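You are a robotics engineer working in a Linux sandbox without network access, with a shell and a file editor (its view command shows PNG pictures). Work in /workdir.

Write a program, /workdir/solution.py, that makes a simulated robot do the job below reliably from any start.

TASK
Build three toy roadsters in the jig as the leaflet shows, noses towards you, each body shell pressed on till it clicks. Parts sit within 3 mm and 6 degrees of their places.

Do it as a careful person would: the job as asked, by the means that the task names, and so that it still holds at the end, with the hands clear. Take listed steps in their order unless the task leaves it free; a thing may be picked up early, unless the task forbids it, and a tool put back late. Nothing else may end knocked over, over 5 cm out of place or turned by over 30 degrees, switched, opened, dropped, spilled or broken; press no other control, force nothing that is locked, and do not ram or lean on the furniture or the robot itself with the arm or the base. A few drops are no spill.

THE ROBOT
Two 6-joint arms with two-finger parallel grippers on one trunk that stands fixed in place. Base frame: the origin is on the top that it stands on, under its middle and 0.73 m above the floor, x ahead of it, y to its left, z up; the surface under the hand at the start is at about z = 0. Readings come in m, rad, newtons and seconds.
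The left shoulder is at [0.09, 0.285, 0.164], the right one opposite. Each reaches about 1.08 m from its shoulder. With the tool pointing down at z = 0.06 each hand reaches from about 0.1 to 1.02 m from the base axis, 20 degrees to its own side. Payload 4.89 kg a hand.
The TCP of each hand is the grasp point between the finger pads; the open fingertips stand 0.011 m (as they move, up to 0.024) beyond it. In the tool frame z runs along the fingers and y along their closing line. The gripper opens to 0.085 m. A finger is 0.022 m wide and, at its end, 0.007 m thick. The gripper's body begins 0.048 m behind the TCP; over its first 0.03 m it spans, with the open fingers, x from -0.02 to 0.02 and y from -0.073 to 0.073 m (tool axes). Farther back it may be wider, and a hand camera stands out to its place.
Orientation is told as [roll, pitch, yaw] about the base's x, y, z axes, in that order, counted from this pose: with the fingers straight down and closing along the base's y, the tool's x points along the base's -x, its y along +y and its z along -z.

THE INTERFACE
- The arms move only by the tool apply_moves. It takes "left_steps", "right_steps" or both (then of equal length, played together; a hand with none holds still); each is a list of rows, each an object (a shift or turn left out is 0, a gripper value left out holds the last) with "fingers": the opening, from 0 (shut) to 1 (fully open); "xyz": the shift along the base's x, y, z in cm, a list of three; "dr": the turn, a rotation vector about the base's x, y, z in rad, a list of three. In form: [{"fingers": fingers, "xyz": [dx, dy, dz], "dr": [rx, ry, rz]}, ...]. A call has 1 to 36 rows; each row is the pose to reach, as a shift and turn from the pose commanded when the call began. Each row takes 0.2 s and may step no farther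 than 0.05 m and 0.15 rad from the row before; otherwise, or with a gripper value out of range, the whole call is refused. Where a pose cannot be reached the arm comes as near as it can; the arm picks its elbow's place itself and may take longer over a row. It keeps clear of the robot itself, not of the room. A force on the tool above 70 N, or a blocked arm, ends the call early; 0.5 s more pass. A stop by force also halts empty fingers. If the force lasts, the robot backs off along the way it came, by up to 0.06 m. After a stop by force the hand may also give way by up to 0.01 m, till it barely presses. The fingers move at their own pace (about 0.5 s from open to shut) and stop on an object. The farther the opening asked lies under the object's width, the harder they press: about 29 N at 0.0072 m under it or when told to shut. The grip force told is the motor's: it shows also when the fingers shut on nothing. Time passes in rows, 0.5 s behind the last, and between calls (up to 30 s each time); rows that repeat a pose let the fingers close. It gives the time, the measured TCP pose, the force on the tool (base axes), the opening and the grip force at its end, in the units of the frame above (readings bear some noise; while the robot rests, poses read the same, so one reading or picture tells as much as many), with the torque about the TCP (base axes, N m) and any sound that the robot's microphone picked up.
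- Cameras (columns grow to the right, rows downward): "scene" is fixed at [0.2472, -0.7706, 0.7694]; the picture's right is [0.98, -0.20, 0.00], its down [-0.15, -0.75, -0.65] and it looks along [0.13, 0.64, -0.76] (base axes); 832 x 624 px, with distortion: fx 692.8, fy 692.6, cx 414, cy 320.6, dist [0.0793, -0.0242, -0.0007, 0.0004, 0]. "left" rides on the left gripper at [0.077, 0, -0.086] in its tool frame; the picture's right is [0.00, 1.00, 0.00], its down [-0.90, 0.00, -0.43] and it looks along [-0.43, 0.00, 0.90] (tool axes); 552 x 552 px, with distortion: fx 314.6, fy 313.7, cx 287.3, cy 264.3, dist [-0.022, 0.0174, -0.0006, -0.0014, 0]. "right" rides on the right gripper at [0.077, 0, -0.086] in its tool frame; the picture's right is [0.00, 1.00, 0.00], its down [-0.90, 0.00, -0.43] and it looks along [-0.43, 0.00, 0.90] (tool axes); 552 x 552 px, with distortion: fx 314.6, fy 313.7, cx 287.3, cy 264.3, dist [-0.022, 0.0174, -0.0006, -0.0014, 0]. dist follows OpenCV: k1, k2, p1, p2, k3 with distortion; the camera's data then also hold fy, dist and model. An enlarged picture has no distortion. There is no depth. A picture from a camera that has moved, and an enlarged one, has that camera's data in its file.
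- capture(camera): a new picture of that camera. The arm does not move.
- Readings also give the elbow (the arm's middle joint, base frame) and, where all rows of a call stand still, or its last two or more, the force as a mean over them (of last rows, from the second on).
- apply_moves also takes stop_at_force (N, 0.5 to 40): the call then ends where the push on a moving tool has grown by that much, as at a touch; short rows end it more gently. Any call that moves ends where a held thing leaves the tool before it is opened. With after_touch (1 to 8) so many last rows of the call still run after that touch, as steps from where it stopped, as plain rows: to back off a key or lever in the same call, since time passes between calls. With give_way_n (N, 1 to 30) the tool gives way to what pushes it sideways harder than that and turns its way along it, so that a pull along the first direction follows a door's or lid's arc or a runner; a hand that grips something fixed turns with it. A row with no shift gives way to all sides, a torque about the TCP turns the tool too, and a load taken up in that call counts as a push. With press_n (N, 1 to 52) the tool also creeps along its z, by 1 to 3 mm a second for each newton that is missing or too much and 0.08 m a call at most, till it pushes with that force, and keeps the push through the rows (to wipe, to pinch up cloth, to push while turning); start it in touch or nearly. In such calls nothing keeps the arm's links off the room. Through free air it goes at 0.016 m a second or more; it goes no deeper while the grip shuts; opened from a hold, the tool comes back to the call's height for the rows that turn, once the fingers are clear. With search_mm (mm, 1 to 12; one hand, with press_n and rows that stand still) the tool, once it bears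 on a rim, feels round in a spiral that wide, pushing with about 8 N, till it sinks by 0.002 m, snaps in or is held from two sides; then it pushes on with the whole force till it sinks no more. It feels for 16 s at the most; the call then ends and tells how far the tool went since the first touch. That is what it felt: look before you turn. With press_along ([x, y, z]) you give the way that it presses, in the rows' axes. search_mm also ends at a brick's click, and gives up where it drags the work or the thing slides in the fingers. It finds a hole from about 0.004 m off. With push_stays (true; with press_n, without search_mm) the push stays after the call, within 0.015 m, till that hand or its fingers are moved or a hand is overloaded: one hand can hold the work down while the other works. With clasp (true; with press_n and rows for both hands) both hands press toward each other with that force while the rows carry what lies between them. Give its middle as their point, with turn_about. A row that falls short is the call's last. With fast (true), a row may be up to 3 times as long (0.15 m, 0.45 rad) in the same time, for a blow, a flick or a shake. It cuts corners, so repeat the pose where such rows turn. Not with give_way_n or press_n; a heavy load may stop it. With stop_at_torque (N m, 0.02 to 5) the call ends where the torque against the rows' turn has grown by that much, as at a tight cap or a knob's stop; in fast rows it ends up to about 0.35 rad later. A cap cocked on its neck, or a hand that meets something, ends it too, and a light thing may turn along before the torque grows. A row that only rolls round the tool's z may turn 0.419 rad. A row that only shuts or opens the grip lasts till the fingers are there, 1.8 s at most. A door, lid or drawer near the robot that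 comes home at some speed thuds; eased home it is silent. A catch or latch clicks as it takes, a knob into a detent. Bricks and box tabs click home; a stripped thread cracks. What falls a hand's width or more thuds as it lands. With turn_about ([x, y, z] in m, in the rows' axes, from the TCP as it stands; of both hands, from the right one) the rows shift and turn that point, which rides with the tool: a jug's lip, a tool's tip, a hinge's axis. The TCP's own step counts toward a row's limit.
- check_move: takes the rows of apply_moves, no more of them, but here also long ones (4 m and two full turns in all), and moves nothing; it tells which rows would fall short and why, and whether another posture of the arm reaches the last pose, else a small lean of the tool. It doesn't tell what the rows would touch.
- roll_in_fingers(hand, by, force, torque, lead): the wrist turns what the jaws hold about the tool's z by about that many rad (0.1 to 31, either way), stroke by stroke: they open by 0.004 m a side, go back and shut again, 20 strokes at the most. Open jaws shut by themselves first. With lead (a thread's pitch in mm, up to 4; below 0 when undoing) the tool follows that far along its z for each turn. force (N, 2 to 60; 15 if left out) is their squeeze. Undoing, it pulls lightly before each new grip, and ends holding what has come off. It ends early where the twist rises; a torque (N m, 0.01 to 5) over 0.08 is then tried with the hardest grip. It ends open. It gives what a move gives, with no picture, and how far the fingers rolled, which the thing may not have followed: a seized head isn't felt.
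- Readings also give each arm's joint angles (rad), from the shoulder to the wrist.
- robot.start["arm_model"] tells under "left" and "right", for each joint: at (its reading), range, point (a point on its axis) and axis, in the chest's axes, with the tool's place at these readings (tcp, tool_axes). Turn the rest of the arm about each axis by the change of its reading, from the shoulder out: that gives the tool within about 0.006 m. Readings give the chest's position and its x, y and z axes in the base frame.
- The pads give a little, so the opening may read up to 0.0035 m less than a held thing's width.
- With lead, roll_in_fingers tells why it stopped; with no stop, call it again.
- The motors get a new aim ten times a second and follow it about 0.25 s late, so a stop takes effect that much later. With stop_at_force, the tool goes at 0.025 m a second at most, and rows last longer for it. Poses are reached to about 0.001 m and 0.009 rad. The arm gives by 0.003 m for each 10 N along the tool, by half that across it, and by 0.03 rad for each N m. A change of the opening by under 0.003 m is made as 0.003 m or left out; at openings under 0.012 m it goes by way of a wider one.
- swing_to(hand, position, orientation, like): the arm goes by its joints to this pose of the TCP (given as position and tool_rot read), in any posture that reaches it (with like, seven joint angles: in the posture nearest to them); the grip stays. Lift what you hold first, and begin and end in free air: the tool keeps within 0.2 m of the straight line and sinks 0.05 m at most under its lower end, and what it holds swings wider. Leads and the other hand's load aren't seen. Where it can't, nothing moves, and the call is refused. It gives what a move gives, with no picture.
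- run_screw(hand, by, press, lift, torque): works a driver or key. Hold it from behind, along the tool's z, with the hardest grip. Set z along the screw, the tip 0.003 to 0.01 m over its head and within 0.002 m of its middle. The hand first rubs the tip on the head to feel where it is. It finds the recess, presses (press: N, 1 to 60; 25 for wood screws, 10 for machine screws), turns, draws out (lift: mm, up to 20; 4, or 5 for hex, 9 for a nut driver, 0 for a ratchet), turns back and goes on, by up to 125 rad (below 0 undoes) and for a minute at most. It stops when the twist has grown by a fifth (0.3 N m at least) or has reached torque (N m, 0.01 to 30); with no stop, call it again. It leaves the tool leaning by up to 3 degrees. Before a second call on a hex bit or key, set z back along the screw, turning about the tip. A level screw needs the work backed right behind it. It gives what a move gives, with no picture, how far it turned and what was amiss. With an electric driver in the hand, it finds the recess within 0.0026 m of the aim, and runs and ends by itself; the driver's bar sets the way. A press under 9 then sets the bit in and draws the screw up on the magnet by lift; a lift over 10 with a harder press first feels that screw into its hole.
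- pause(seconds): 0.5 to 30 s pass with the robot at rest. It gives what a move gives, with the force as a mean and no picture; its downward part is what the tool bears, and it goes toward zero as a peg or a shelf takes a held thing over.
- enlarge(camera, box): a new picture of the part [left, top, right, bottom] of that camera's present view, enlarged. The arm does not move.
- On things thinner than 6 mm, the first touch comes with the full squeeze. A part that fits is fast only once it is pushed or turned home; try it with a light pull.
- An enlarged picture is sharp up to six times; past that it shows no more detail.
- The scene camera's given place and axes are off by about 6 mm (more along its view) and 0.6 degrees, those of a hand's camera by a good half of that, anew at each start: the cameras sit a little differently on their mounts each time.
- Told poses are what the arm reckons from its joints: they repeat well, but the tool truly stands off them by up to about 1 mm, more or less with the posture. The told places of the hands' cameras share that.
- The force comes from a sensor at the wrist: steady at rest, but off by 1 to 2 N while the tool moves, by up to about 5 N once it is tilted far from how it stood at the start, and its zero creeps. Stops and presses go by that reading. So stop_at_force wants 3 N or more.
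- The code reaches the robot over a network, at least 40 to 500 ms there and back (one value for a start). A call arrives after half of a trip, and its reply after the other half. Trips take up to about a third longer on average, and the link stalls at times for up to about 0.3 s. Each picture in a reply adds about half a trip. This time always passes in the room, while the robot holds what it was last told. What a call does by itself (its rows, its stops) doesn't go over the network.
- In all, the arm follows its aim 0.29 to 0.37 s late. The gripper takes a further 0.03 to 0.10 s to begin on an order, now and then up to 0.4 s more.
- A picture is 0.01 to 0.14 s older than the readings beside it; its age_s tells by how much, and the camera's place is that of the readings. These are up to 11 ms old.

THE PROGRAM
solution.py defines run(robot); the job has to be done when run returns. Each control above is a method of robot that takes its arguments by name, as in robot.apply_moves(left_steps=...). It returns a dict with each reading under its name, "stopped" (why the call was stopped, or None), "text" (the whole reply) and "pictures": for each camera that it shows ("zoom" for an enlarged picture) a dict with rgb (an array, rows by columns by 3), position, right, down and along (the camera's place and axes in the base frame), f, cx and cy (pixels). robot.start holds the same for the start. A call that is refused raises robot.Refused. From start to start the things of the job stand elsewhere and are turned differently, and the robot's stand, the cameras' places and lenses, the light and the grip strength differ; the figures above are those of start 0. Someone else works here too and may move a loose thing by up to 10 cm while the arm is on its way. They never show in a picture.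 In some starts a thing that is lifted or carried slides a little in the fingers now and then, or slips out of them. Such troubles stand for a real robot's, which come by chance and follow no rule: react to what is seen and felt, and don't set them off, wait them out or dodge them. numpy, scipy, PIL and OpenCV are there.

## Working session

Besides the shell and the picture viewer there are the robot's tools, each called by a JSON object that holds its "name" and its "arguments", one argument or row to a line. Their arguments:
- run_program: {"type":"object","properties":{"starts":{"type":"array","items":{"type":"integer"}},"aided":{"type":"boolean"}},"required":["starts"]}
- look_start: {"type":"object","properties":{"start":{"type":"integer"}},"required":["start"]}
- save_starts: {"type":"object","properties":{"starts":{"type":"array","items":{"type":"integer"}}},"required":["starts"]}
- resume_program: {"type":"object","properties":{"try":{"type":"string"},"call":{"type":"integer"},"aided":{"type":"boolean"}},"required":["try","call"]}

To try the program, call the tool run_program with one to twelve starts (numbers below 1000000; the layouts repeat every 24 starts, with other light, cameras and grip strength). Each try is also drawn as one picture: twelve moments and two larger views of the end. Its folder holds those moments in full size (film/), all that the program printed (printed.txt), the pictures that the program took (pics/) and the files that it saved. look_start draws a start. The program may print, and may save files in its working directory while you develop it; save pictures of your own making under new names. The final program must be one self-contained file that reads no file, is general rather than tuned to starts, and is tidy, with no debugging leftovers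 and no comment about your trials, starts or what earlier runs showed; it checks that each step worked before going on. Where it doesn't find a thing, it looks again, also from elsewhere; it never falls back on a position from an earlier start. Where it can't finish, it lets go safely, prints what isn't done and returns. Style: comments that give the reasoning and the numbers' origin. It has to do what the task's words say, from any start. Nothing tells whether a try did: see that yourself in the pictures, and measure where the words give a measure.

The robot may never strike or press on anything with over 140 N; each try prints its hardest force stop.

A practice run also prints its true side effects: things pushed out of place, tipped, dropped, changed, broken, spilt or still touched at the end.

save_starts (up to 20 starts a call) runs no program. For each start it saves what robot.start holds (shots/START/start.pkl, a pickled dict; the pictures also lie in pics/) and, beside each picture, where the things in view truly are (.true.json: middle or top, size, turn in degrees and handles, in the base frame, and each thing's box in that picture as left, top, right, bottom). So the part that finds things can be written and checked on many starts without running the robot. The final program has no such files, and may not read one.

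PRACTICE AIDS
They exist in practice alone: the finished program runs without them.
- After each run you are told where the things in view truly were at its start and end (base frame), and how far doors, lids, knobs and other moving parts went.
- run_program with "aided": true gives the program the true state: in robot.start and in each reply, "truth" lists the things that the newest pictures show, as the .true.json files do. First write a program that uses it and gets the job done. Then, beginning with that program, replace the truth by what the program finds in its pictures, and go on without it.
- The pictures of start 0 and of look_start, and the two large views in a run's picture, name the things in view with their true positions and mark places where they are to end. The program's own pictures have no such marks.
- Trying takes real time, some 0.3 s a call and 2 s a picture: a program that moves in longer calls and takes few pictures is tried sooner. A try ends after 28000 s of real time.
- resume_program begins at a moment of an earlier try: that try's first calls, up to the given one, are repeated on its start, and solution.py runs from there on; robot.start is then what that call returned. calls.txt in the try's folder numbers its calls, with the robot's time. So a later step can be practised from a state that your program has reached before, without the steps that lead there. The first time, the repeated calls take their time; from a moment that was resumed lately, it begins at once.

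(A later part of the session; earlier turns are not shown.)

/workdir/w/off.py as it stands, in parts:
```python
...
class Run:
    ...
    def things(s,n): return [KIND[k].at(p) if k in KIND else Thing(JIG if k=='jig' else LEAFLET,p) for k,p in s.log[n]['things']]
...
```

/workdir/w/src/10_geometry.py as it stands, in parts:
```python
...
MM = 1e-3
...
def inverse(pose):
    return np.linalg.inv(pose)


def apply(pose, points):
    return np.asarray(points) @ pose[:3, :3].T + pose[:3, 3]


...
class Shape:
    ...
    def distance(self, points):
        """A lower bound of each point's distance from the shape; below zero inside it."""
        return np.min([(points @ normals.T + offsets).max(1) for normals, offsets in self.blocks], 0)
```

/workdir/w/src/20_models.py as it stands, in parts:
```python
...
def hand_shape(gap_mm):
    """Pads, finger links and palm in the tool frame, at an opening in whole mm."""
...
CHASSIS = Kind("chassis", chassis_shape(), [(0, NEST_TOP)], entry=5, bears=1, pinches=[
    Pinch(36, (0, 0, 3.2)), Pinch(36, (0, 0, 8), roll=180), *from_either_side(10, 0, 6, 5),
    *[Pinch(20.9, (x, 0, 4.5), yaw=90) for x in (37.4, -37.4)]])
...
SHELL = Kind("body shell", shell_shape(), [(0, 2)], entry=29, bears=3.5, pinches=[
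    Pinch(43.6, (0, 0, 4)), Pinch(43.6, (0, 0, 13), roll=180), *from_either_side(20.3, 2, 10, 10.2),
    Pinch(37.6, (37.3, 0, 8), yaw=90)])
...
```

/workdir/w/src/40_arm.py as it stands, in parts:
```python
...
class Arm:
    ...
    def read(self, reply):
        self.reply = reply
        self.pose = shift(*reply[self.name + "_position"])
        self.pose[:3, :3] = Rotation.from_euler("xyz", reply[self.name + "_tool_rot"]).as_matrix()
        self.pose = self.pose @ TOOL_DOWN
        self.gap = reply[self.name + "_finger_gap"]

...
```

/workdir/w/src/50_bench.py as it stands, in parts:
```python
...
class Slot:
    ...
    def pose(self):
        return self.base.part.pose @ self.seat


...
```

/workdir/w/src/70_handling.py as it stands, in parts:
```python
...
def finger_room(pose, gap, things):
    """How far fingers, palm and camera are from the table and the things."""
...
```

```bash
cd /workdir; grep -B5 -A8 TROUBLE runs/014_start5/notes.txt | grep -v survey | cut -c1-190; echo; grep -v -E 'survey|calibrate|mount|leaflet|stray0' runs/014_start4/notes.txt | sed -n 2,44p | cut -c1-190
```

```text
[124 c258 483s] seated [0.8, 0.72] body shell of roadster 1 [0.1 -0.1 -0.1 -0.1 0.2 0.2] jig [0.1 0.0 0.1 -0.0 0.0 0.1] TRUE [281, -18, 31] y0 t0
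[125 c258 483s] grip  right 0.11 pinch 0 [0.0 10.0 0.0] 55.60 [239.7 -128.6 0.4 0.2 -0.0 -1.1] 
[126 c261 486s] locate [0.82, 0.8] body shell [240.2 -128.6 0.3 -0.0 0.2 -0.9] [0.5 0.1 -0.1 -0.2 0.2 0.2] TRUE [239, -128, 15] y-1 t0
[127 c264 492s] closed  41.60 [-0.1 0.3 -0.2 -0.1 0.1 -0.1] [0.1, 0.0, -0.7] 21.00 
[128 c265 492s] held [0.83] stayed 0.83 [0.1 -0.1 0.3 -0.1 0.1 -0.1] 0.82 [0.0 -0.1 0.4 -0.1 0.1 -0.0] 41.60 TRUE [239, -129, 15] y-1 t0
[129 c265 492s] TROUBLE  body shell of roadster 2 the body shell has slid so that the fingers would be in its way 
[130 c268 500s] laid  [339.6 -180.1 0.6 -0.1 0.2 -1.0] -0.00 
[132 c279 514s] stray0 [0.88, 0.83] 1 TRUE [339, -180, 15] y-1 t0
[133 c279 514s] stray [0.82, 0.85] body shell [339.4 -180.0 0.0] 0.86 [339.2 -180.1 -0.0 0.2 0.1 -0.9] 0.86 [339.2 -180.1 -0.0 0.2 0.1 -0.9] TRUE [339, -180, 15] y-1 t0
[135 c279 514s] grip  right -0.89 pinch 0 [0.0 0.0 0.0] 55.60 [339.2 -180.1 -0.0 0.2 0.1 -0.9] 
[136 c282 546s] locate [0.86] body shell [339.7 -179.9 0.1 0.0 0.2 -0.8] [0.5 0.2 0.2 -0.2 0.0 0.1] TRUE [339, -180, 15] y-1 t0
[137 c285 552s] closed  42.00 [-0.0 0.3 -0.0 -0.1 0.1 0.2] [0.5, 0.2, 0.3] 21.60 
--
[144 c295 572s] seated [0.86, 0.75] body shell of roadster 2 [-0.2 0.1 -0.1 -0.5 -0.1 -0.0] jig [0.4 -0.0 0.2 -0.0 0.0 0.0] TRUE [281, 70, 31] y0 t0
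[145 c297 577s] grip  left 1.94 pinch 0 [0.0 10.0 0.0] 55.60 [188.6 -278.7 -0.4 0.0 -0.0 -15.6] 
[146 c300 582s] locate [0.77] body shell [189.4 -279.5 -0.0 -0.0 0.1 -15.9] [0.9 -0.6 0.4 -0.0 0.1 -0.3] TRUE [189, -279, 15] y-16 t0
[147 c303 588s] closed  42.00 [-0.5 0.1 0.0 0.1 -0.2 0.0] [0.8, 0.2, 0.5] 21.20 
[148 c304 588s] held [0.88] stayed 0.88 [0.3 -0.2 0.0 -0.2 -0.1 -0.6] 0.88 [0.3 -0.2 0.0 -0.3 -0.1 -0.6] 42.00 TRUE [189, -279, 15] y-16 t0
[149 c304 588s] TROUBLE  body shell of roadster 3 the body shell has slid so that the fingers would be in its way 
[150 c307 595s] laid  [220.3 -240.2 0.3 -0.1 0.1 -16.5] -0.00 
[152 c320 617s] stray0 [0.86, 0.95] 1 TRUE [219, -240, 15] y-16 t0
[153 c320 617s] stray [0.68, 0.94] body shell [220.0 -240.1 0.0] 0.78 [219.8 -240.3 -0.1 -1.0 0.5 -16.2] 0.78 [219.8 -240.3 -0.1 -1.0 0.5 -16.2] TRUE [219, -240, 15] y-16 t0
[155 c322 651s] grip  left 0.44 pinch 0 [0.0 0.0 0.0] 55.60 [219.8 -240.3 -0.1 -1.0 0.5 -16.2] 
[156 c325 656s] locate [0.79] body shell [220.2 -240.2 0.1 -0.7 0.3 -16.5] [0.4 0.2 0.2 0.3 -0.2 -0.4] TRUE [219, -240, 15] y-16 t0
[157 c328 662s] closed  42.00 [-0.6 -0.4 -0.6 0.2 0.0 0.0] [-0.1, -0.1, 0.7] 21.50 

[17 c53 157s] grip  right 0.69 pinch 0 [0.0 0.0 0.0] 48.00 [272.1 260.1 0.0 -0.1 0.0 -2.6] 
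[18 c56 163s] locate [0.81, 0.0] chassis [272.4 260.9 -0.3 -0.1 0.0 -3.6] [0.3 0.8 -0.3 -0.0 0.0 -1.0] TRUE [272, 260, 7] y-3 t0
[19 c59 170s] closed  36.00 [-0.1 0.4 -0.5 0.1 0.0 -0.1] [0.6, -0.6, 0.3] 41.10 
[20 c60 170s] held [0.83] stayed 0.83 [0.5 0.1 0.1 0.2 -0.3 -0.0] 0.83 [0.6 0.1 0.0 0.3 -0.4 -0.0] 36.00 TRUE [272, 261, 7] y-3 t0
[21 c63 176s] held [0.83] stayed 0.83 [0.0 -0.0 -0.1 0.1 -0.1 0.0] 0.83 [0.1 -0.0 -0.2 0.1 -0.2 0.0] 36.00 TRUE [280, -19, 63] y-1 t0
[22 c63 176s] over [0.83, 0.84] [-0.7 -0.5 41.4 0.3 -0.3 -0.6] jig [0.3 -0.2 0.3 -0.0 0.0 0.0] TRUE [280, -19, 63] y-1 t0
[23 c65 181s] touch  [0.3 0.4 -0.6 0.0 -0.2 -0.0] [-0.4, 0.3, 2.8] False 36.00 
[24 c68 185s] seated [0.78, 0.83] chassis of roadster 1 [0.2 0.3 -0.1 0.1 -0.2 -0.1] jig [0.3 0.1 0.2 -0.0 0.0 0.0] TRUE [281, -18, 21] y0 t0
[25 c68 185s] grip  right 1.88 pinch 0 [18.8 -0.0 179.0] 48.00 [234.8 432.5 -0.8 0.1 0.0 12.2] 
[26 c71 192s] locate [0.8, 0.31] chassis [233.0 434.0 -0.1 0.1 0.0 12.5] [-1.5 1.9 0.7 0.1 0.0 0.3] TRUE [233, 433, 7] y13 t0
[27 c74 200s] closed  36.00 [-0.3 0.4 -0.7 -0.0 0.2 -0.2] [0.6, 0.1, 0.2] 41.00 
[28 c75 200s] held [0.83] stayed 0.83 [-0.4 -0.1 0.1 -0.2 0.1 0.0] 0.83 [-0.5 -0.1 0.1 -0.3 0.2 0.0] 36.00 TRUE [233, 433, 7] y13 t0
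[29 c77 205s] SABOTAGE  chassis [270.4 192.0 85.1] 
[30 c78 207s] TROUBLE  chassis of roadster 2 the chassis slipped out of the fingers 
[33 c89 238s] stray [0.75, 0.71] chassis [270.4 192.0 0.0] 0.69 [268.1 213.9 3.7 -9.7 -1.5 -13.4] TRUE [267, 215, 11] y-13 t10
[35 c89 238s] grip  left 1.28 pinch 0 [0.0 20.0 0.0] 48.00 [268.1 213.9 3.7 -9.7 -1.5 -13.4] 
[36 c92 271s] locate [0.8, 0.32] chassis [268.0 213.4 3.9 -10.9 -1.2 -13.4] [0.0 -0.6 0.1 -1.3 0.2 -0.0] TRUE [267, 215, 11] y-13 t10
[37 c95 278s] closed  36.00 [-0.1 0.2 -0.4 0.0 0.1 0.1] [-0.5, 0.2, 0.4] 41.00 
[38 c96 278s] held [0.79] stayed 0.79 [-0.4 -0.4 0.3 -0.3 0.0 0.3] 0.79 [-0.4 -0.4 0.4 -0.4 0.0 0.3] 36.00 TRUE [267, 215, 11] y-13 t12
[39 c99 283s] held [0.85] stayed 0.85 [0.0 -0.1 0.1 -0.2 -0.0 0.0] 0.85 [-0.0 -0.1 0.0 -0.3 0.1 0.0] 36.00 TRUE [280, 69, 63] y-1 t0
[40 c99 283s] over [0.85, 0.85] [-0.9 -0.7 42.1 -0.2 -0.0 -0.5] jig [0.1 -0.2 -0.3 -0.0 0.0 0.1] TRUE [280, 69, 63] y-1 t0
[41 c101 289s] touch  [0.8 -0.2 0.0 -0.0 -0.1 0.1] [-1.2, 0.9, 4.4] False 36.00 
[42 c104 293s] seated [0.86, 0.93] chassis of roadster 2 [0.6 -0.5 -0.1 -0.5 -0.4 0.0] jig [0.0 -0.1 -0.1 -0.0 0.0 0.1] TRUE [281, 69, 21] y0 t0
[43 c106 298s] grip  right 3.30 pinch 0 [18.8 -0.0 179.0] 48.00 [180.9 332.0 -0.4 0.0 0.2 13.8] 
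[44 c109 304s] locate [0.77] chassis [179.0 331.9 0.1 0.0 0.1 14.2] [-1.9 0.5 0.5 -0.0 -0.1 0.4] TRUE [179, 331, 7] y14 t0
[45 c112 310s] closed  36.00 [0.2 -0.0 -0.0 0.0 -0.1 0.2] [0.4, 0.5, 0.8] 41.20 
[46 c113 310s] held [0.86] stayed 0.86 [-0.1 -0.0 -0.2 0.0 0.1 0.3] 0.86 [-0.2 -0.0 -0.3 0.0 0.2 0.3] 36.00 TRUE [179, 331, 7] y14 t0
[47 c114 310s] draw out  [14.0 -21.0 0.0] 
[48 c118 319s] SABOTAGE  chassis [242.6 235.1 84.6] 
[49 c119 320s] TROUBLE  chassis of roadster 3 the chassis slipped out of the fingers 
[52 c130 350s] stray [0.69, 0.69] chassis [242.6 235.2 0.0] 0.69 [228.2 251.2 -0.1 0.6 0.2 13.5] 0.69 [228.2 251.2 -0.1 0.6 0.2 13.5] TRUE [227, 251, 7] y14 t0
[54 c132 385s] grip  right 0.61 pinch 0 [0.0 0.0 0.0] 48.00 [228.2 251.2 -0.1 0.6 0.2 13.5] 
[55 c135 391s] locate [0.81, 0.4] chassis [227.5 252.1 -0.3 0.4 0.1 13.9] [-0.4 1.0 -0.1 -0.3 -0.0 0.4] TRUE [227, 251, 7] y14 t0
[56 c138 398s] closed  36.00 [0.0 -0.1 -0.2 -0.0 -0.0 0.3] [0.5, 0.2, 0.1] 41.10 
[57 c139 398s] held [0.84] stayed 0.84 [0.3 0.0 0.1 -0.2 -0.3 0.3] 0.84 [0.3 0.0 0.1 -0.3 -0.3 0.3] 36.00 TRUE [227, 251, 7] y14 t0
[58 c142 403s] held [0.83] stayed 0.83 [0.1 0.0 -0.1 -0.1 -0.0 0.0] 0.83 [0.1 0.0 -0.2 -0.2 -0.1 0.0] 36.00 TRUE [282, 155, 63] y-1 t0
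[59 c142 403s] over [0.83, 0.83] [1.0 -2.4 41.6 -0.1 0.0 -0.7] jig [-0.1 0.1 0.1 0.0 -0.0 -0.0] TRUE [282, 155, 63] y-1 t0
[60 c144 408s] touch  [0.2 0.3 -0.4 -0.0 -0.1 -0.1] [0.0, 0.3, 2.2] False 36.00 
[61 c147 412s] seated [0.78, 0.84] chassis of roadster 3 [-0.0 0.4 -0.2 -0.2 -0.1 -0.2] jig [-0.2 0.1 0.0 -0.0 0.0 -0.0] TRUE [281, 158, 21] y0 t0
[62 c149 417s] grip  left -0.13 pinch 0 [0.0 0.0 0.0] 57.80 [465.8 281.5 13.0 -0.0 -0.0 71.9] 
[63 c152 423s] locate [0.93, 0.0] wheel axle [466.6 283.8 13.1 -0.1 -0.0 71.3] [2.4 -0.0 0.1 -0.1 0.0 -0.6] TRUE [466, 284, 13] y72 t2
[64 c155 431s] closed  45.90 [0.0 -0.1 -0.1 0.0 0.1 0.2] [0.5, 0.8, 0.4] 40.80 
[65 c156 431s] held [0.9] stayed 0.90 [0.2 -0.1 0.1 -0.1 -0.0 0.2] 0.91 [0.4 -0.1 -0.2 -0.1 0.0 0.2] 45.90 TRUE [467, 284, 13] y72 t0
```

```bash
cd /workdir; cat > w/t9.py <<'E'
exec(open('/workdir/w/off.py').read().split("if __name")[0])
R=Run('014_start5'); asm=R.things(124); held=R.things(128)[0]; tool=R.log[128]['tool']
load=inverse(tool)@held.pose
ch=[t for t in asm if t.kind is CHASSIS][1]
goal=ch.pose@SHELL.seats[0]@inverse(load)
pts=apply(goal,hand_shape(42).points)
for t in asm: 
    d=t.distance(pts); print(t.kind and t.kind.name, round(d.min()/MM,1), apply(inverse(ch.pose),pts[d.argmin()])/MM, round(finger_room(goal,.0416,[t])/MM,1))
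E
python3 w/t9.py;  grep -v -E 'survey|calibrate|mount|leaflet|stray0' runs/014_start4/notes.txt | sed -n 45,70p | cut -c1-190
```

```text
body shell 21.3 [ 34.07 -60.93  84.78] -2.9
None 4.0 [ 10.86 -26.49   5.62] 4.0
chassis 32.2 [ 24.39 -38.91  41.8 ] 19.7
chassis 3.0 [  9.05 -20.87   5.95] 3.0
chassis 32.4 [24.32 39.09 41.92] 19.7
wheel axle 21.4 [ 29.11 -51.5   56.9 ] 19.7
wheel axle 24.0 [-11.27 -46.97  58.26] 19.7
wheel axle 6.5 [ 10.85 -22.74   5.63] 6.5
wheel axle 7.3 [-10.85  22.98   9.54] 7.3
wheel axle 21.8 [28.52 49.36 54.25] 19.7
wheel axle 24.2 [-11.36  47.03  58.41] 19.7
seat tub 27.0 [ 28.61 -49.21  54.09] 19.7
seat tub 7.0 [ 11.18 -20.87   7.5 ] 7.0
seat tub 26.7 [28.52 49.36 54.25] 19.7
[66 c159 437s] held [0.83] stayed 0.83 [0.0 -0.0 -0.0 0.0 -0.0 0.0] 0.84 [0.2 -0.0 -0.3 0.1 -0.0 0.0] 45.90 TRUE [314, -17, 65] y0 t1
[67 c159 437s] over [0.83, 0.81] [-1.4 0.8 46.9 0.1 -0.3 0.2] jig [0.4 0.0 0.2 -0.0 -0.0 0.1] TRUE [314, -17, 65] y0 t1
[68 c161 442s] touch  [0.6 0.3 1.1 -0.3 0.1 -0.1] [0.0, 0.4, 0.6] False 45.90 
[69 c164 446s] seated [0.87, 0.86] wheel axle of roadster 1 [0.1 0.2 0.1 -0.0 0.0 -0.5] jig [0.8 -0.0 0.0 0.0 0.0 0.2] TRUE [315, -18, 18] y0 t15
[70 c164 446s] grip  left -0.63 pinch 0 [0.0 0.0 0.0] 57.80 [455.4 251.1 13.4 -0.0 -0.0 71.6] 
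[71 c167 451s] locate [0.89, 0.0] wheel axle [456.6 253.4 13.0 -0.0 -0.0 71.3] [2.6 -0.4 -0.4 -0.0 -0.0 -0.3] TRUE [456, 253, 13] y72 t2
[72 c170 458s] closed  45.60 [0.0 -0.6 -0.4 -0.0 0.1 0.2] [0.4, 0.4, 0.6] 41.00 
[73 c171 458s] held [0.87] stayed 0.87 [0.4 -0.1 0.2 0.1 -0.0 -0.2] 0.89 [0.8 -0.2 -0.2 0.1 0.0 -0.4] 45.60 TRUE [457, 253, 13] y71 t1
[74 c173 464s] SABOTAGE  wheel axle [248.8 -17.7 82.5] 
[75 c174 466s] TROUBLE  wheel axle of roadster 1 the wheel axle slipped out of the fingers 
[78 c185 497s] stray [0.84, 0.71] wheel axle [248.8 -17.7 0.0] 0.77 [249.0 -17.2 18.5 -177.8 -2.0 4.5] 0.77 [249.0 -17.2 18.5 -177.8 -2.0 4.5] TRUE [249, -18, 18] y1 t15
[80 c187 517s] grip  left -0.11 pinch 0 [0.0 0.0 0.0] 57.80 [435.2 190.6 13.3 0.0 0.0 71.5] 
[81 c190 523s] locate [0.89, 0.35] wheel axle [436.7 192.5 12.9 -0.0 -0.0 71.4] [2.3 -0.7 -0.3 -0.0 -0.0 -0.1] TRUE [436, 192, 13] y72 t3
[82 c193 530s] closed  45.90 [0.1 0.0 -0.7 0.1 0.2 0.1] [-0.4, 0.6, 2.7] 41.40 
[83 c194 530s] held [0.89] stayed 0.89 [0.1 -0.1 0.0 -0.0 -0.0 0.1] 0.91 [0.2 -0.1 -0.2 -0.0 0.0 0.1] 45.90 TRUE [436, 192, 13] y72 t2
[84 c197 536s] held [0.95] stayed 0.95 [0.2 -0.0 0.1 0.0 -0.0 -0.0] 0.95 [0.2 -0.0 -0.0 0.1 0.0 0.0] 45.90 TRUE [249, -17, 65] y1 t2
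[85 c197 536s] over [0.95, 0.76] [-0.5 1.1 46.7 -0.0 0.1 0.4] jig [0.8 -0.4 0.3 -0.0 -0.0 0.1] TRUE [249, -17, 65] y1 t2
[86 c198 539s] touch  [0.7 0.1 16.7 0.1 0.1 -0.0] [-0.1, 0.1, -0.2] True 45.90 
[87 c201 541s] held [0.96] stayed 0.96 [0.0 0.0 0.0 0.0 -0.0 -0.0] 0.97 [0.1 -0.0 -0.2 0.0 0.0 -0.0] 45.90 TRUE [250, -18, 65] y0 t2
[88 c201 541s] over [0.96, 0.79] [0.7 -0.1 46.7 0.1 0.1 0.6] jig [0.8 -0.4 0.4 -0.0 0.0 -0.1] TRUE [250, -18, 65] y0 t2
[89 c202 545s] touch  [1.1 -0.0 14.5 0.1 0.0 0.1] [0.4, -0.1, 1.3] True 45.90 
[90 c205 547s] held [0.95] stayed 0.95 [-0.0 -0.0 -0.0 0.0 -0.0 -0.0] 0.95 [0.1 -0.0 -0.2 0.1 0.0 0.0] 45.90 TRUE [248, -17, 65] y0 t2
[91 c205 547s] over [0.95, 0.76] [-0.9 0.5 46.2 0.1 0.1 0.2] jig [0.7 -0.3 0.2 -0.0 0.0 -0.1] TRUE [248, -17, 65] y0 t2
[92 c206 550s] touch  [0.8 0.0 14.6 0.1 0.0 0.2] [0.0, -0.3, 1.0] True 45.90 
[93 c209 553s] held [0.95] stayed 0.95 [-0.0 -0.0 0.0 0.0 -0.0 -0.0] 0.96 [0.1 -0.0 -0.1 0.0 0.0 -0.0] 45.90 TRUE [249, -18, 65] y0 t2
[94 c209 553s] over [0.95, 0.77] [-0.7 -0.1 46.1 0.1 0.1 0.1] jig [0.6 -0.4 0.5 -0.0 -0.0 -0.0] TRUE [249, -18, 65] y0 t2
```

```bash
cd /workdir; cat > w/sh.sh <<'E'
#!/bin/bash
# usage: sh.sh run from to [exclude]
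awk -v a=$2 -v b=$3 '{n=substr($1,2)+0} n>=a && n<=b' /workdir/runs/$1/notes.txt | grep -v -E "\] (survey|calibrate|mount|leaflet|stray0|${4:-over|closed}) " | sed -E 's/ c[0-9]+ [0-9]+s\]/]/; s/  */ /g; s/([0-9])\.[0-9]([] ,])/\1\2/g; s/-0([] ])/0\1/g; s/ of roadster /#/g; s/ jig \[[^]]*\]//; s/stayed [0-9.]+ \[[^]]*\] [0-9.]+ \[[^]]*\]//; s/wheel |seat |body //g' | cut -c1-170
E
chmod +x w/sh.sh; w/sh.sh 014_start4 98 260 'over|closed|held|touch|grip'; echo; w/sh.sh 014_start10 30 90 'over|closed|held|touch'
```

```text
[100] stray [0.74, 0.69] axle [280 -180 0] 0.79 [273 -179 8 0 0 0] 0.79 [273 -179 8 0 0 179] TRUE [273, -180, 9] y0 t43
[103] locate [0.93, 0] axle [273 -179 9 0 0 0] [0 0 0 0 0 0] TRUE [273, -180, 9] y0 t43
[106] SABOTAGE axle [269 -155 82] 
[107] TROUBLE axle#1 the axle slipped out of the fingers 
[110] stray [0.85, 0] axle [269 -155 0] 0.80 [247 -18 15 179 1 -4] 0.79 [272 -182 9 -1 -178 0] TRUE [248, -18, 15] y1 t13
[113] locate [0.91, 0] axle [446 222 13 0 0 71] [2 0 0 0 0 0] TRUE [446, 223, 13] y72 t3
[128] TROUBLE axle#1 the axle#1 does not go in 
[129] laid [429 -30 9 0 0 -1] -0.00 
[132] stray [0.77, 0] axle [429 -30 0] 0.77 [427 -29 8 -2 0 179] 0.77 [427 -29 8 0 -1 0] TRUE [428, -30, 9] y-1 t13
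[135] locate [0.91, 0] axle [272 -182 9 0 0 -1] [-1 -2 -2 0 0 0] TRUE [272, -183, 9] y-1 t42
[150] TROUBLE axle#1 the axle#1 does not go in 
[151] laid [279 -179 19 0 0 0] -0.00 
[154] stray [0.78, 0.77] axle [279 -179 0] 0.79 [261 -179 9 0 0 0] 0.79 [261 -179 9 0 0 0] TRUE [261, -180, 9] y0 t66
[157] locate [0, 0] axle [286 -179 9 0 0 0] [0 0 0 0 0 0] TRUE [286, -180, 9] y0 t8
[159] TROUBLE axle#1 the fingers did not get hold of the axle as planned 
[162] stray [0.86, 0.83] axle [286 -179 0] 0.82 [261 -179 9 0 -164 0] 0.82 [261 -179 9 -178 0 24] TRUE [261, -180, 9] y0 t66
[165] locate [0.83, 0] axle [319 -72 12 8 3 42] [0 0 0 1 0 0] TRUE [319, -73, 12] y42 t13
[171] seated [0.93, 0.64] axle#1 [0 0 -2 0 0 0] TRUE [251, -19, 15] y-1 t15
[172] TROUBLE axle#1 the axle#1 is not in its 
[175] stray [0.85, 0] axle [250 -18 0] 0.86 [261 -179 8 0 0 0] 0.77 [428 -29 7 0 0 0] TRUE [261, -180, 9] y0 t66
[178] locate [0.96, 0] axle [427 -28 9 0 0 -1] [0 0 1 0 0 0] TRUE [428, -30, 9] y-1 t13
[193] TROUBLE axle#1 the axle#1 does not go in 
[194] laid [430 -30 9 0 0 -1] -0.00 
[197] stray [0.76, 0.82] axle [430 -30 0] 0.76 [428 -30 9 0 0 -1] 0.76 [428 -30 9 0 0 -1] TRUE [429, -31, 9] y-1 t19
[200] locate [0.86, 0] axle [261 -179 9 0 0 0] [0 0 0 0 0 0] TRUE [261, -180, 9] y0 t66
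[215] TROUBLE axle#1 the axle#1 does not go in 
[216] laid [429 60 9 0 0 -1] -0.00 
[219] stray [0.84, 0.79] axle [429 60 0] 0.83 [431 59 9 179 -3 -4] 0.83 [431 59 9 -3 -177 0] TRUE [431, 60, 9] y-1 t75
[222] locate [0.87, 0.62] axle [476 314 12 0 0 71] [0 2 1 0 0 -1] TRUE [476, 314, 13] y72 t3
[237] TROUBLE axle#1 the axle#1 does not go in 

[32] seated [0.77, 0.88] chassis#2 [0 0 0 0 0 0] TRUE [281, -31, 21] y0 t0
[33] grip right 1.48 pinch 0 [0 0 180] 48.00 [258 348 0 0 0 11] 
[34] locate [0.71] chassis [260 349 0 0 0 12] [1 0 0 0 0 0] TRUE [258, 349, 7] y12 t0
[37] SABOTAGE chassis [279 82 82] 
[38] TROUBLE chassis#3 the chassis slipped out of the fingers 
[41] stray [0.59, 0.73] chassis [279 82 0] 0.66 [277 160 13 -179 2 0] 0.65 [277 160 13 177 -2 0] TRUE [277, 161, 7] y179 t180
[43] grip left -0.53 pinch 1 [0 0 0] 48.00 [277 160 13 -179 2 0] 
[44] locate [0.68, 0.69] chassis [278 160 13 -179 1 1] [0 0 0 0 0 0] TRUE [277, 161, 7] y179 t180
[46] TROUBLE chassis#3 the chassis has to be laid down and taken anew 
[47] laid [279 210 24 -144 1 0] -144.00 
[50] stray [0.67, 0.77] chassis [279 214 0] 0.70 [279 219 14 -179 4 0] 0.70 [279 219 14 -179 4 0] TRUE [279, 220, 7] y178 t180
[52] grip left 0.15 pinch 1 [0 0 0] 48.00 [279 219 14 -179 4 0] 
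[53] locate [0.64] chassis [280 219 13 179 -4 0] [0 0 0 0 0 0] TRUE [279, 220, 7] y178 t180
[55] TROUBLE chassis#3 the chassis has to be laid down and taken anew 
[56] laid [280 210 24 133 -59 -19] 144.00 
[59] stray [0, 0.74] chassis [276 207 0] 0.64 [270 202 14 162 -72 -4] 0.64 [270 202 14 162 -72 -4] TRUE [270, 203, 7] y132 t180
[61] grip left -0.19 pinch 1 [0 0 0] 48.00 [270 202 14 162 -72 -4] 
[62] locate [0.66, 0] chassis [271 201 10 164 -72 4] [0 0 4 3 4 0] TRUE [270, 203, 7] y132 t180
[63] grip left 0.20 pinch 1 [0 10 0] 48.00 [271 201 10 164 -72 4] 
[64] locate [0.65, 0] chassis [271 201 11 -164 73 -2] [0 0 -1 0 -1 0] TRUE [270, 203, 7] y132 t180
[66] TROUBLE chassis#3 the chassis has to be laid down and taken anew 
[67] laid [279 210 25 -129 57 -21] -140.00 
[70] stray [0.58, 0.76] chassis [282 213 0] 0.64 [287 216 14 -165 68 4] 0.64 [286 216 14 165 -68 -2] TRUE [286, 218, 7] y136 t180
[72] grip left -0.26 pinch 1 [0 0 0] 48.00 [287 216 14 -165 68 4] 
[73] locate [0.71] chassis [287 216 12 166 -68 2] [0 0 2 1 4 0] TRUE [286, 218, 7] y136 t180
[75] TROUBLE chassis#3 the chassis has to be laid down and taken anew 
[76] laid [279 209 24 -134 55 -17] -144.00 
[79] stray [0, 0.76] chassis [282 213 0] 0.65 [286 215 14 165 -64 -4] 0.64 [286 215 14 164 -64 -4] TRUE [286, 217, 7] y138 t180
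[81] grip left -0.16 pinch 1 [0 0 0] 48.00 [286 215 14 165 -64 -4] 
[82] locate [0.62] chassis [286 215 10 167 -65 4] [0 0 4 4 4 0] TRUE [286, 217, 7] y138 t180
[83] grip left 0.25 pinch 1 [0 10 0] 48.00 [286 215 10 167 -65 4] 
[84] locate [0.64] chassis [287 215 11 -167 65 -1] [0 0 -1 0 -1 0] TRUE [286, 217, 7] y138 t180
[86] TROUBLE chassis#3 the chassis has to be laid down and taken anew 
[87] laid [279 210 25 -131 51 -18] -140.00 
[90] stray [0, 0.76] chassis [282 213 0] 0.65 [283 219 14 164 -65 -4] 0.65 [283 219 14 164 -65 -4] TRUE [283, 220, 7] y137 t180
```

```bash
cd /workdir; grep -n -i "left the tool" runs/011_start1/printed.txt | cut -c1-260; w/sh.sh 014_start8 100 400 'over|closed|held|grip' | grep -E 'tub|shell|touch|laid' | cut -c1-140 | awk '!/touch/ || !p; {p=/touch/}' | tail -n +3 | head -64
```

```text
38:[37 c94 197s] stop  right stopped in row 5 (right hand): the held thing left the tool; the commanded pose is now the measured one 28.10 [241.3 333.1 82.6 -0.5 -0.2 -23.6] 
56:[48 c129 274s] stop  right stopped in row 9 (right hand): the held thing left the tool; the commanded pose is now the measured one 28.10 [209.5 254.5 85.1 17.8 -2.5 163.0] 
63:[54 c145 313s] stop  right stopped in row 13 (right hand): the held thing left the tool; the commanded pose is now the measured one 27.60 [267.2 100.0 83.2 -0.1 0.1 -4.4] 
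[113] SABOTAGE tub [303 -35 89] 
[114] TROUBLE tub#1 the tub slipped out of the fingers 
[117] stray [0.69, 0.82] tub [303 -35 0] 0.72 [320 -80 13 86 25 24] 0.72 [320 -80 13 86 25 24] TRUE [328, -91, 14] y-147 t90
[120] locate [0.83, 0.03] tub [351 -222 0 0 0 64] [2 0 1 0 0 0] TRUE [351, -222, 13] y64 t0
[123] SABOTAGE tub [288 -40 88] 
[124] TROUBLE tub#1 the tub slipped out of the fingers 
[127] stray [0.75, 0.78] tub [288 -40 0] 0.79 [294 -86 12 -65 -5 9] 0.79 [294 -86 12 -65 -5 9] TRUE [292, -75, 18] y11 t66
[130] locate [0.77, 0.22] tub [294 -86 13 -65 -5 9] [0 0 0 0 0 0] TRUE [292, -75, 18] y11 t66
[132] TROUBLE tub#1 the tub has to be laid down and taken anew 
[133] laid [370 -180 0 0 0 10] -0.00 
[136] stray [0.79, 0.95] tub [370 -180 0] 0.82 [369 -180 0 0 0 9] 0.82 [369 -180 0 0 0 9] TRUE [370, -180, 13] y10 t0
[139] locate [0.83, 0] tub [370 -179 0 0 0 9] [0 0 0 0 0 0] TRUE [370, -180, 13] y10 t0
[142] SABOTAGE tub [337 -119 89] 
[143] TROUBLE tub#1 the tub slipped out of the fingers 
[146] stray [0.68, 0] tub [337 -119 0] 0.71 [347 -159 0 -2 0 18] 0.70 [347 -159 0 -3 0 18] TRUE [348, -159, 13] y19 t0
[149] locate [0.74, 0] tub [348 -159 0 -2 0 18] [0 0 0 0 0 0] TRUE [348, -159, 13] y19 t0
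[154] touch [0 0 0 0 0 0] [-0, -0, 4] False 27.60 
[155] seated [0, 0.72] tub#1 [0 0 0 0 0 0] TRUE [282, -18, 30] y0 t0
[157] locate [0.66, 0.12] tub [325 -86 15 89 26 25] [0 0 0 0 0 -2] TRUE [332, -98, 14] y-146 t93
[159] TROUBLE tub#2 the tub has to be laid down and taken anew 
[160] laid [370 -210 12 28 -2 -11] 28.00 
[163] stray [0.78, 0.93] tub [369 -216 0] 0.82 [372 -209 0 0 0 -8] 0.82 [372 -209 0 0 0 -8] TRUE [373, -209, 13] y-8 t0
[166] locate [0, 0] tub [373 -209 0 0 0 -8] [0 0 0 0 0 0] TRUE [373, -209, 13] y-8 t0
[171] touch [0 0 0 0 0 0] [-0, -0, 3] False 27.20 
[172] seated [0.79, 0.77] tub#2 [0 0 0 0 0 0] TRUE [282, 70, 30] y0 t0
[174] locate [0.84, 0] tub [194 -371 0 0 0 -33] [0 0 0 0 0 0] TRUE [194, -371, 13] y-33 t0
[177] TROUBLE tub#3 the tub has to be laid down and taken anew 
[178] laid [369 -239 0 0 0 -33] -0.00 
[181] stray [0.69, 0] tub [369 -239 0] 0.76 [369 -240 0 0 0 -33] 0.76 [369 -240 0 0 0 -33] TRUE [370, -240, 13] y-33 t0
[184] locate [0.84, 0] tub [369 -240 0 0 0 -33] [0 0 0 0 0 0] TRUE [370, -240, 13] y-33 t0
[189] touch [0 0 0 0 0 0] [-0, -0, 3] False 27.20 
[190] seated [0.83, 0.81] tub#3 [0 0 0 0 0 0] TRUE [282, 158, 30] y0 t0
[192] locate [0.87, 0.51] shell [228 -126 0 0 0 10] [0 0 0 0 0 0] TRUE [227, -127, 15] y11 t0
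[195] SABOTAGE shell [281 -17 82] 
[196] TROUBLE shell#1 the shell slipped out of the fingers 
[199] stray [0.71, 0.74] shell [281 -17 0] 0.72 [281 -17 29 175 0 5] 0.71 [281 -17 29 173 -1 4] TRUE [281, -18, 32] y0 t0
[202] locate [0.83, 0.56] shell [240 -199 0 0 0 -2] [0 0 0 0 0 0] TRUE [240, -200, 15] y-2 t0
[207] touch [0 0 20 0 0 0] [-0, 0, 1] True 43.60 
[210] TROUBLE shell#1 the shell has slid so that the fingers would be in its way 
[211] laid [370 -150 8 0 0 0] 0.00 
[214] stray [0.79, 0.44] shell [370 -150 0] 0.82 [373 -149 0 1 0 0] 0.82 [373 -149 0 1 0 0] TRUE [373, -150, 15] y0 t0
[217] locate [0.79] shell [374 -150 0 0 0 0] [0 0 0 0 0 0] TRUE [373, -150, 15] y0 t0
[220] SABOTAGE shell [361 -131 82] 
[221] TROUBLE shell#1 the shell slipped out of the fingers 
[224] stray [0.79, 0.54] shell [361 -131 0] 0.84 [372 -145 0 0 0 -1] 0.84 [372 -145 0 0 0 -1] TRUE [371, -146, 15] y-1 t0
[227] locate [0.83] shell [371 -145 0 0 0 -1] [0 0 0 0 0 0] TRUE [371, -146, 15] y-1 t0
[232] touch [0 0 19 0 0 0] [-0, 0, 1] True 43.60 
[235] TROUBLE shell#1 the shell has slid so that the fingers would be in its way 
[236] laid [370 -149 7 0 0 0] -0.00 
[239] stray [0, 0.47] shell [370 -149 0] 0.83 [374 -149 0 1 0 0] 0.83 [374 -149 0 1 0 0] TRUE [374, -150, 15] y0 t0
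[242] locate [0] shell [374 -149 0 0 0 0] [0 0 0 0 0 0] TRUE [374, -150, 15] y0 t0
[247] touch [0 0 19 0 0 0] [0, 0, 2] True 43.60 
[259] TROUBLE shell#1 the shell#1 does not go in 
[260] laid [369 -150 5 0 0 0] 0.00 
[263] stray [0, 0.45] shell [369 -150 0] 0.83 [373 -150 0 1 0 0] 0.83 [373 -150 0 1 0 0] TRUE [373, -151, 15] y0 t0
[266] locate [0] shell [373 -150 0 0 0 0] [0 0 0 0 0 0] TRUE [373, -151, 15] y0 t0
[271] touch [0 0 20 0 0 0] [-0, 0, 1] True 43.60 
[274] TROUBLE shell#1 the shell has slid so that the fingers would be in its way 
[275] laid [370 -150 7 0 0 0] -0.00 
[278] stray [0, 0.48] shell [370 -150 0] 0.82 [374 -149 0 1 0 0] 0.82 [374 -149 0 1 0 0] TRUE [374, -150, 15] y0 t0
[281] locate [0.79] shell [374 -150 0 0 0 0] [0 0 0 0 0 0] TRUE [374, -150, 15] y0 t0
[284] SABOTAGE shell [348 -112 83] 
[285] TROUBLE shell#1 the shell slipped out of the fingers 
[288] stray [0, 0.64] shell [348 -112 0] 0.84 [355 -141 0 0 0 -13] 0.84 [355 -141 0 0 0 -13] TRUE [355, -141, 15] y-13 t0
```

```bash
cd /workdir; w/sh.sh 014_start12 100 400 'over|closed|held|grip' | grep -E 'tub|shell|laid' | cut -c1-140 | head -22
```

```text
[150] locate [0.82] tub [405 -380 0 0 0 85] [0 0 0 0 0 0] TRUE [405, -381, 13] y85 t0
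[153] SABOTAGE tub [282 -117 89] 
[154] TROUBLE tub#1 the tub slipped out of the fingers 
[157] stray [0.72, 0.72] tub [282 -117 0] 0.69 [326 -252 0 0 0 71] 0.54 [283 -32 28 -173 -5 12] TRUE [326, -253, 13] y71 t0
[160] locate [0.61, 0.81] tub [268 -34 42 5 179 -8] [-2 6 4 10 5 5] TRUE [282, -118, 30] y1 t0
[162] locate [0.51, 0.86] tub [267 -29 45 -3 -173 19] [1 4 -3 7 5 -1] TRUE [282, -118, 30] y1 t0
[163] TROUBLE tub#1 the tub is not where it was seen 
[166] stray [0.55, 0.69] tub [268 -25 0] 0.58 [277 53 29 -148 4 -15] 0.57 [283 51 33 -149 -1 15] TRUE [282, -118, 30] y1 t0
[169] locate [0.49, 0] tub [285 -131 34 -118 94 10] [-2 6 0 3 -1 -6] TRUE [282, -118, 30] y1 t0
[170] TROUBLE tub#1 the tub is not where it was seen 
[173] stray [0.74, 0] tub [276 -131 0] 0.72 [326 -253 0 0 0 71] 0.72 [326 -253 0 0 0 71] TRUE [326, -253, 13] y71 t0
[176] locate [0.84, 0] tub [326 -252 0 0 0 71] [0 0 0 0 0 0] TRUE [326, -253, 13] y71 t0
[191] TROUBLE tub#1 the tub#1 does not go in 
[192] laid [340 -240 0 0 0 0] 0.00 
[195] stray [0.78, 0.61] tub [340 -240 0] 0.81 [339 -240 0 0 0 0] 0.81 [339 -240 0 0 0 0] TRUE [340, -240, 13] y0 t0
[198] locate [0.77, 0] tub [339 -239 0 0 0 0] [0 0 0 0 0 0] TRUE [340, -240, 13] y0 t0
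[201] SABOTAGE tub [340 -239 89] 
[202] TROUBLE tub#1 the tub slipped out of the fingers 
[205] stray [0.76, 0.61] tub [340 -239 0] 0.79 [339 -240 0 0 0 -2] 0.79 [339 -240 0 0 0 -2] TRUE [339, -240, 13] y-3 t0
[208] locate [0.79, 0] tub [339 -239 0 0 0 -3] [0 0 0 0 0 0] TRUE [339, -240, 13] y-3 t0
[211] SABOTAGE tub [282 -118 88] 
[212] TROUBLE tub#1 the tub slipped out of the fingers 
```

```bash
cd /workdir; cat > solution.py <<'E'
import numpy as np
from scipy.spatial.transform import Rotation as R
def run(robot):
    s=robot.start
    print(s['text'][:200]); q=s['right_joint angles']; print(q, s['right_elbow'])
    robot.capture(camera='scene')
E
```

```text
(no output)
```

{"name": "resume_program", "arguments": {
  "try": "013_start20",
  "call": 259,
  "aided": true
}}

```text
start 20: the program ran to its end; ended at 505 s after 1 calls; force stops 0; side effects: car tub2 is still touched; picture: runs/015_start20/film.png
truly, at the start (base frame, m): roadster chassis middle [0.17, 0.242, 0.007], turned -83.0 degrees; wheel axle middle [0.447, 0.33, 0.013], turned 17.0 degrees; wheel axle middle [0.456, 0.299, 0.013], turned 17.0 degrees; seat tub middle [0.375, -0.112, 0.013], turned -22.0 degrees; roadster chassis middle [0.301, 0.329, 0.007], turned -67.0 degrees; wheel axle middle [0.465, 0.269, 0.013], turned 17.0 degrees; wheel axle middle [0.475, 0.238, 0.013], turned 17.0 degrees; seat tub middle [0.36, -0.273, 0.013], turned 15.0 degrees; roadster chassis middle [0.272, 0.436, 0.007], turned -113.0 degrees; wheel axle middle [0.484, 0.207, 0.013], turned 17.0 degrees; wheel axle middle [0.493, 0.177, 0.013], turned 17.0 degrees; seat tub middle [0.118, -0.301, 0.013], turned -123.0 degrees; body shell middle [0.234, -0.112, 0.015], turned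 -92.0 degrees; body shell middle [0.231, -0.203, 0.015], turned -87.0 degrees; body shell middle [0.233, -0.279, 0.015], turned -92.0 degrees; roadster leaflet middle [0.539, -0.282, 0.133], turned -83.0 degrees
truly, at the end (base frame, m): roadster chassis middle [0.281, 0.07, 0.021], turned -90.0 degrees; wheel axle middle [0.315, 0.071, 0.018], turned -90.0 degrees; wheel axle middle [0.315, 0.159, 0.018], turned -90.0 degrees; roadster chassis middle [0.281, -0.018, 0.021], turned -90.0 degrees; wheel axle middle [0.249, 0.07, 0.018], turned -90.0 degrees; wheel axle middle [0.25, 0.158, 0.018], turned -90.0 degrees; seat tub middle [0.281, -0.018, 0.03], turned -90.0 degrees; roadster chassis middle [0.281, 0.158, 0.021], turned -90.0 degrees; wheel axle middle [0.249, -0.018, 0.018], turned -90.0 degrees; wheel axle middle [0.315, -0.019, 0.018], turned -90.0 degrees; seat tub middle [0.426, -0.004, 0.046], turned -122.0 degrees; body shell middle [0.234, -0.112, 0.015], turned -92.0 degrees; body shell middle [0.231, -0.203, 0.015], turned -87.0 degrees; body shell middle [0.234, -0.279, 0.014], turned -92.0 degrees; axle rack middle [0.47, 0.253, 0.004], turned -73.0 degrees; roadster leaflet middle [0.539, -0.282, 0.133], turned -83.0 degrees
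clock: 504.9
left_position: [-0.05, 0.2, 0.38]
left_tool_rot: [-0.004, 0.0, -1.503]
left_ft_force: [0.8, -0.4, -0.1]
left_ft_torque: [0.05, 0.11, 0.01]
left_finger_gap: 0.0547
left_gripper_force: 0.0

[0.374, 0.716, 0.0, 2.506, 4.187, 1.087, 1.223] [0.3171, -0.3121, 0.4851]
```

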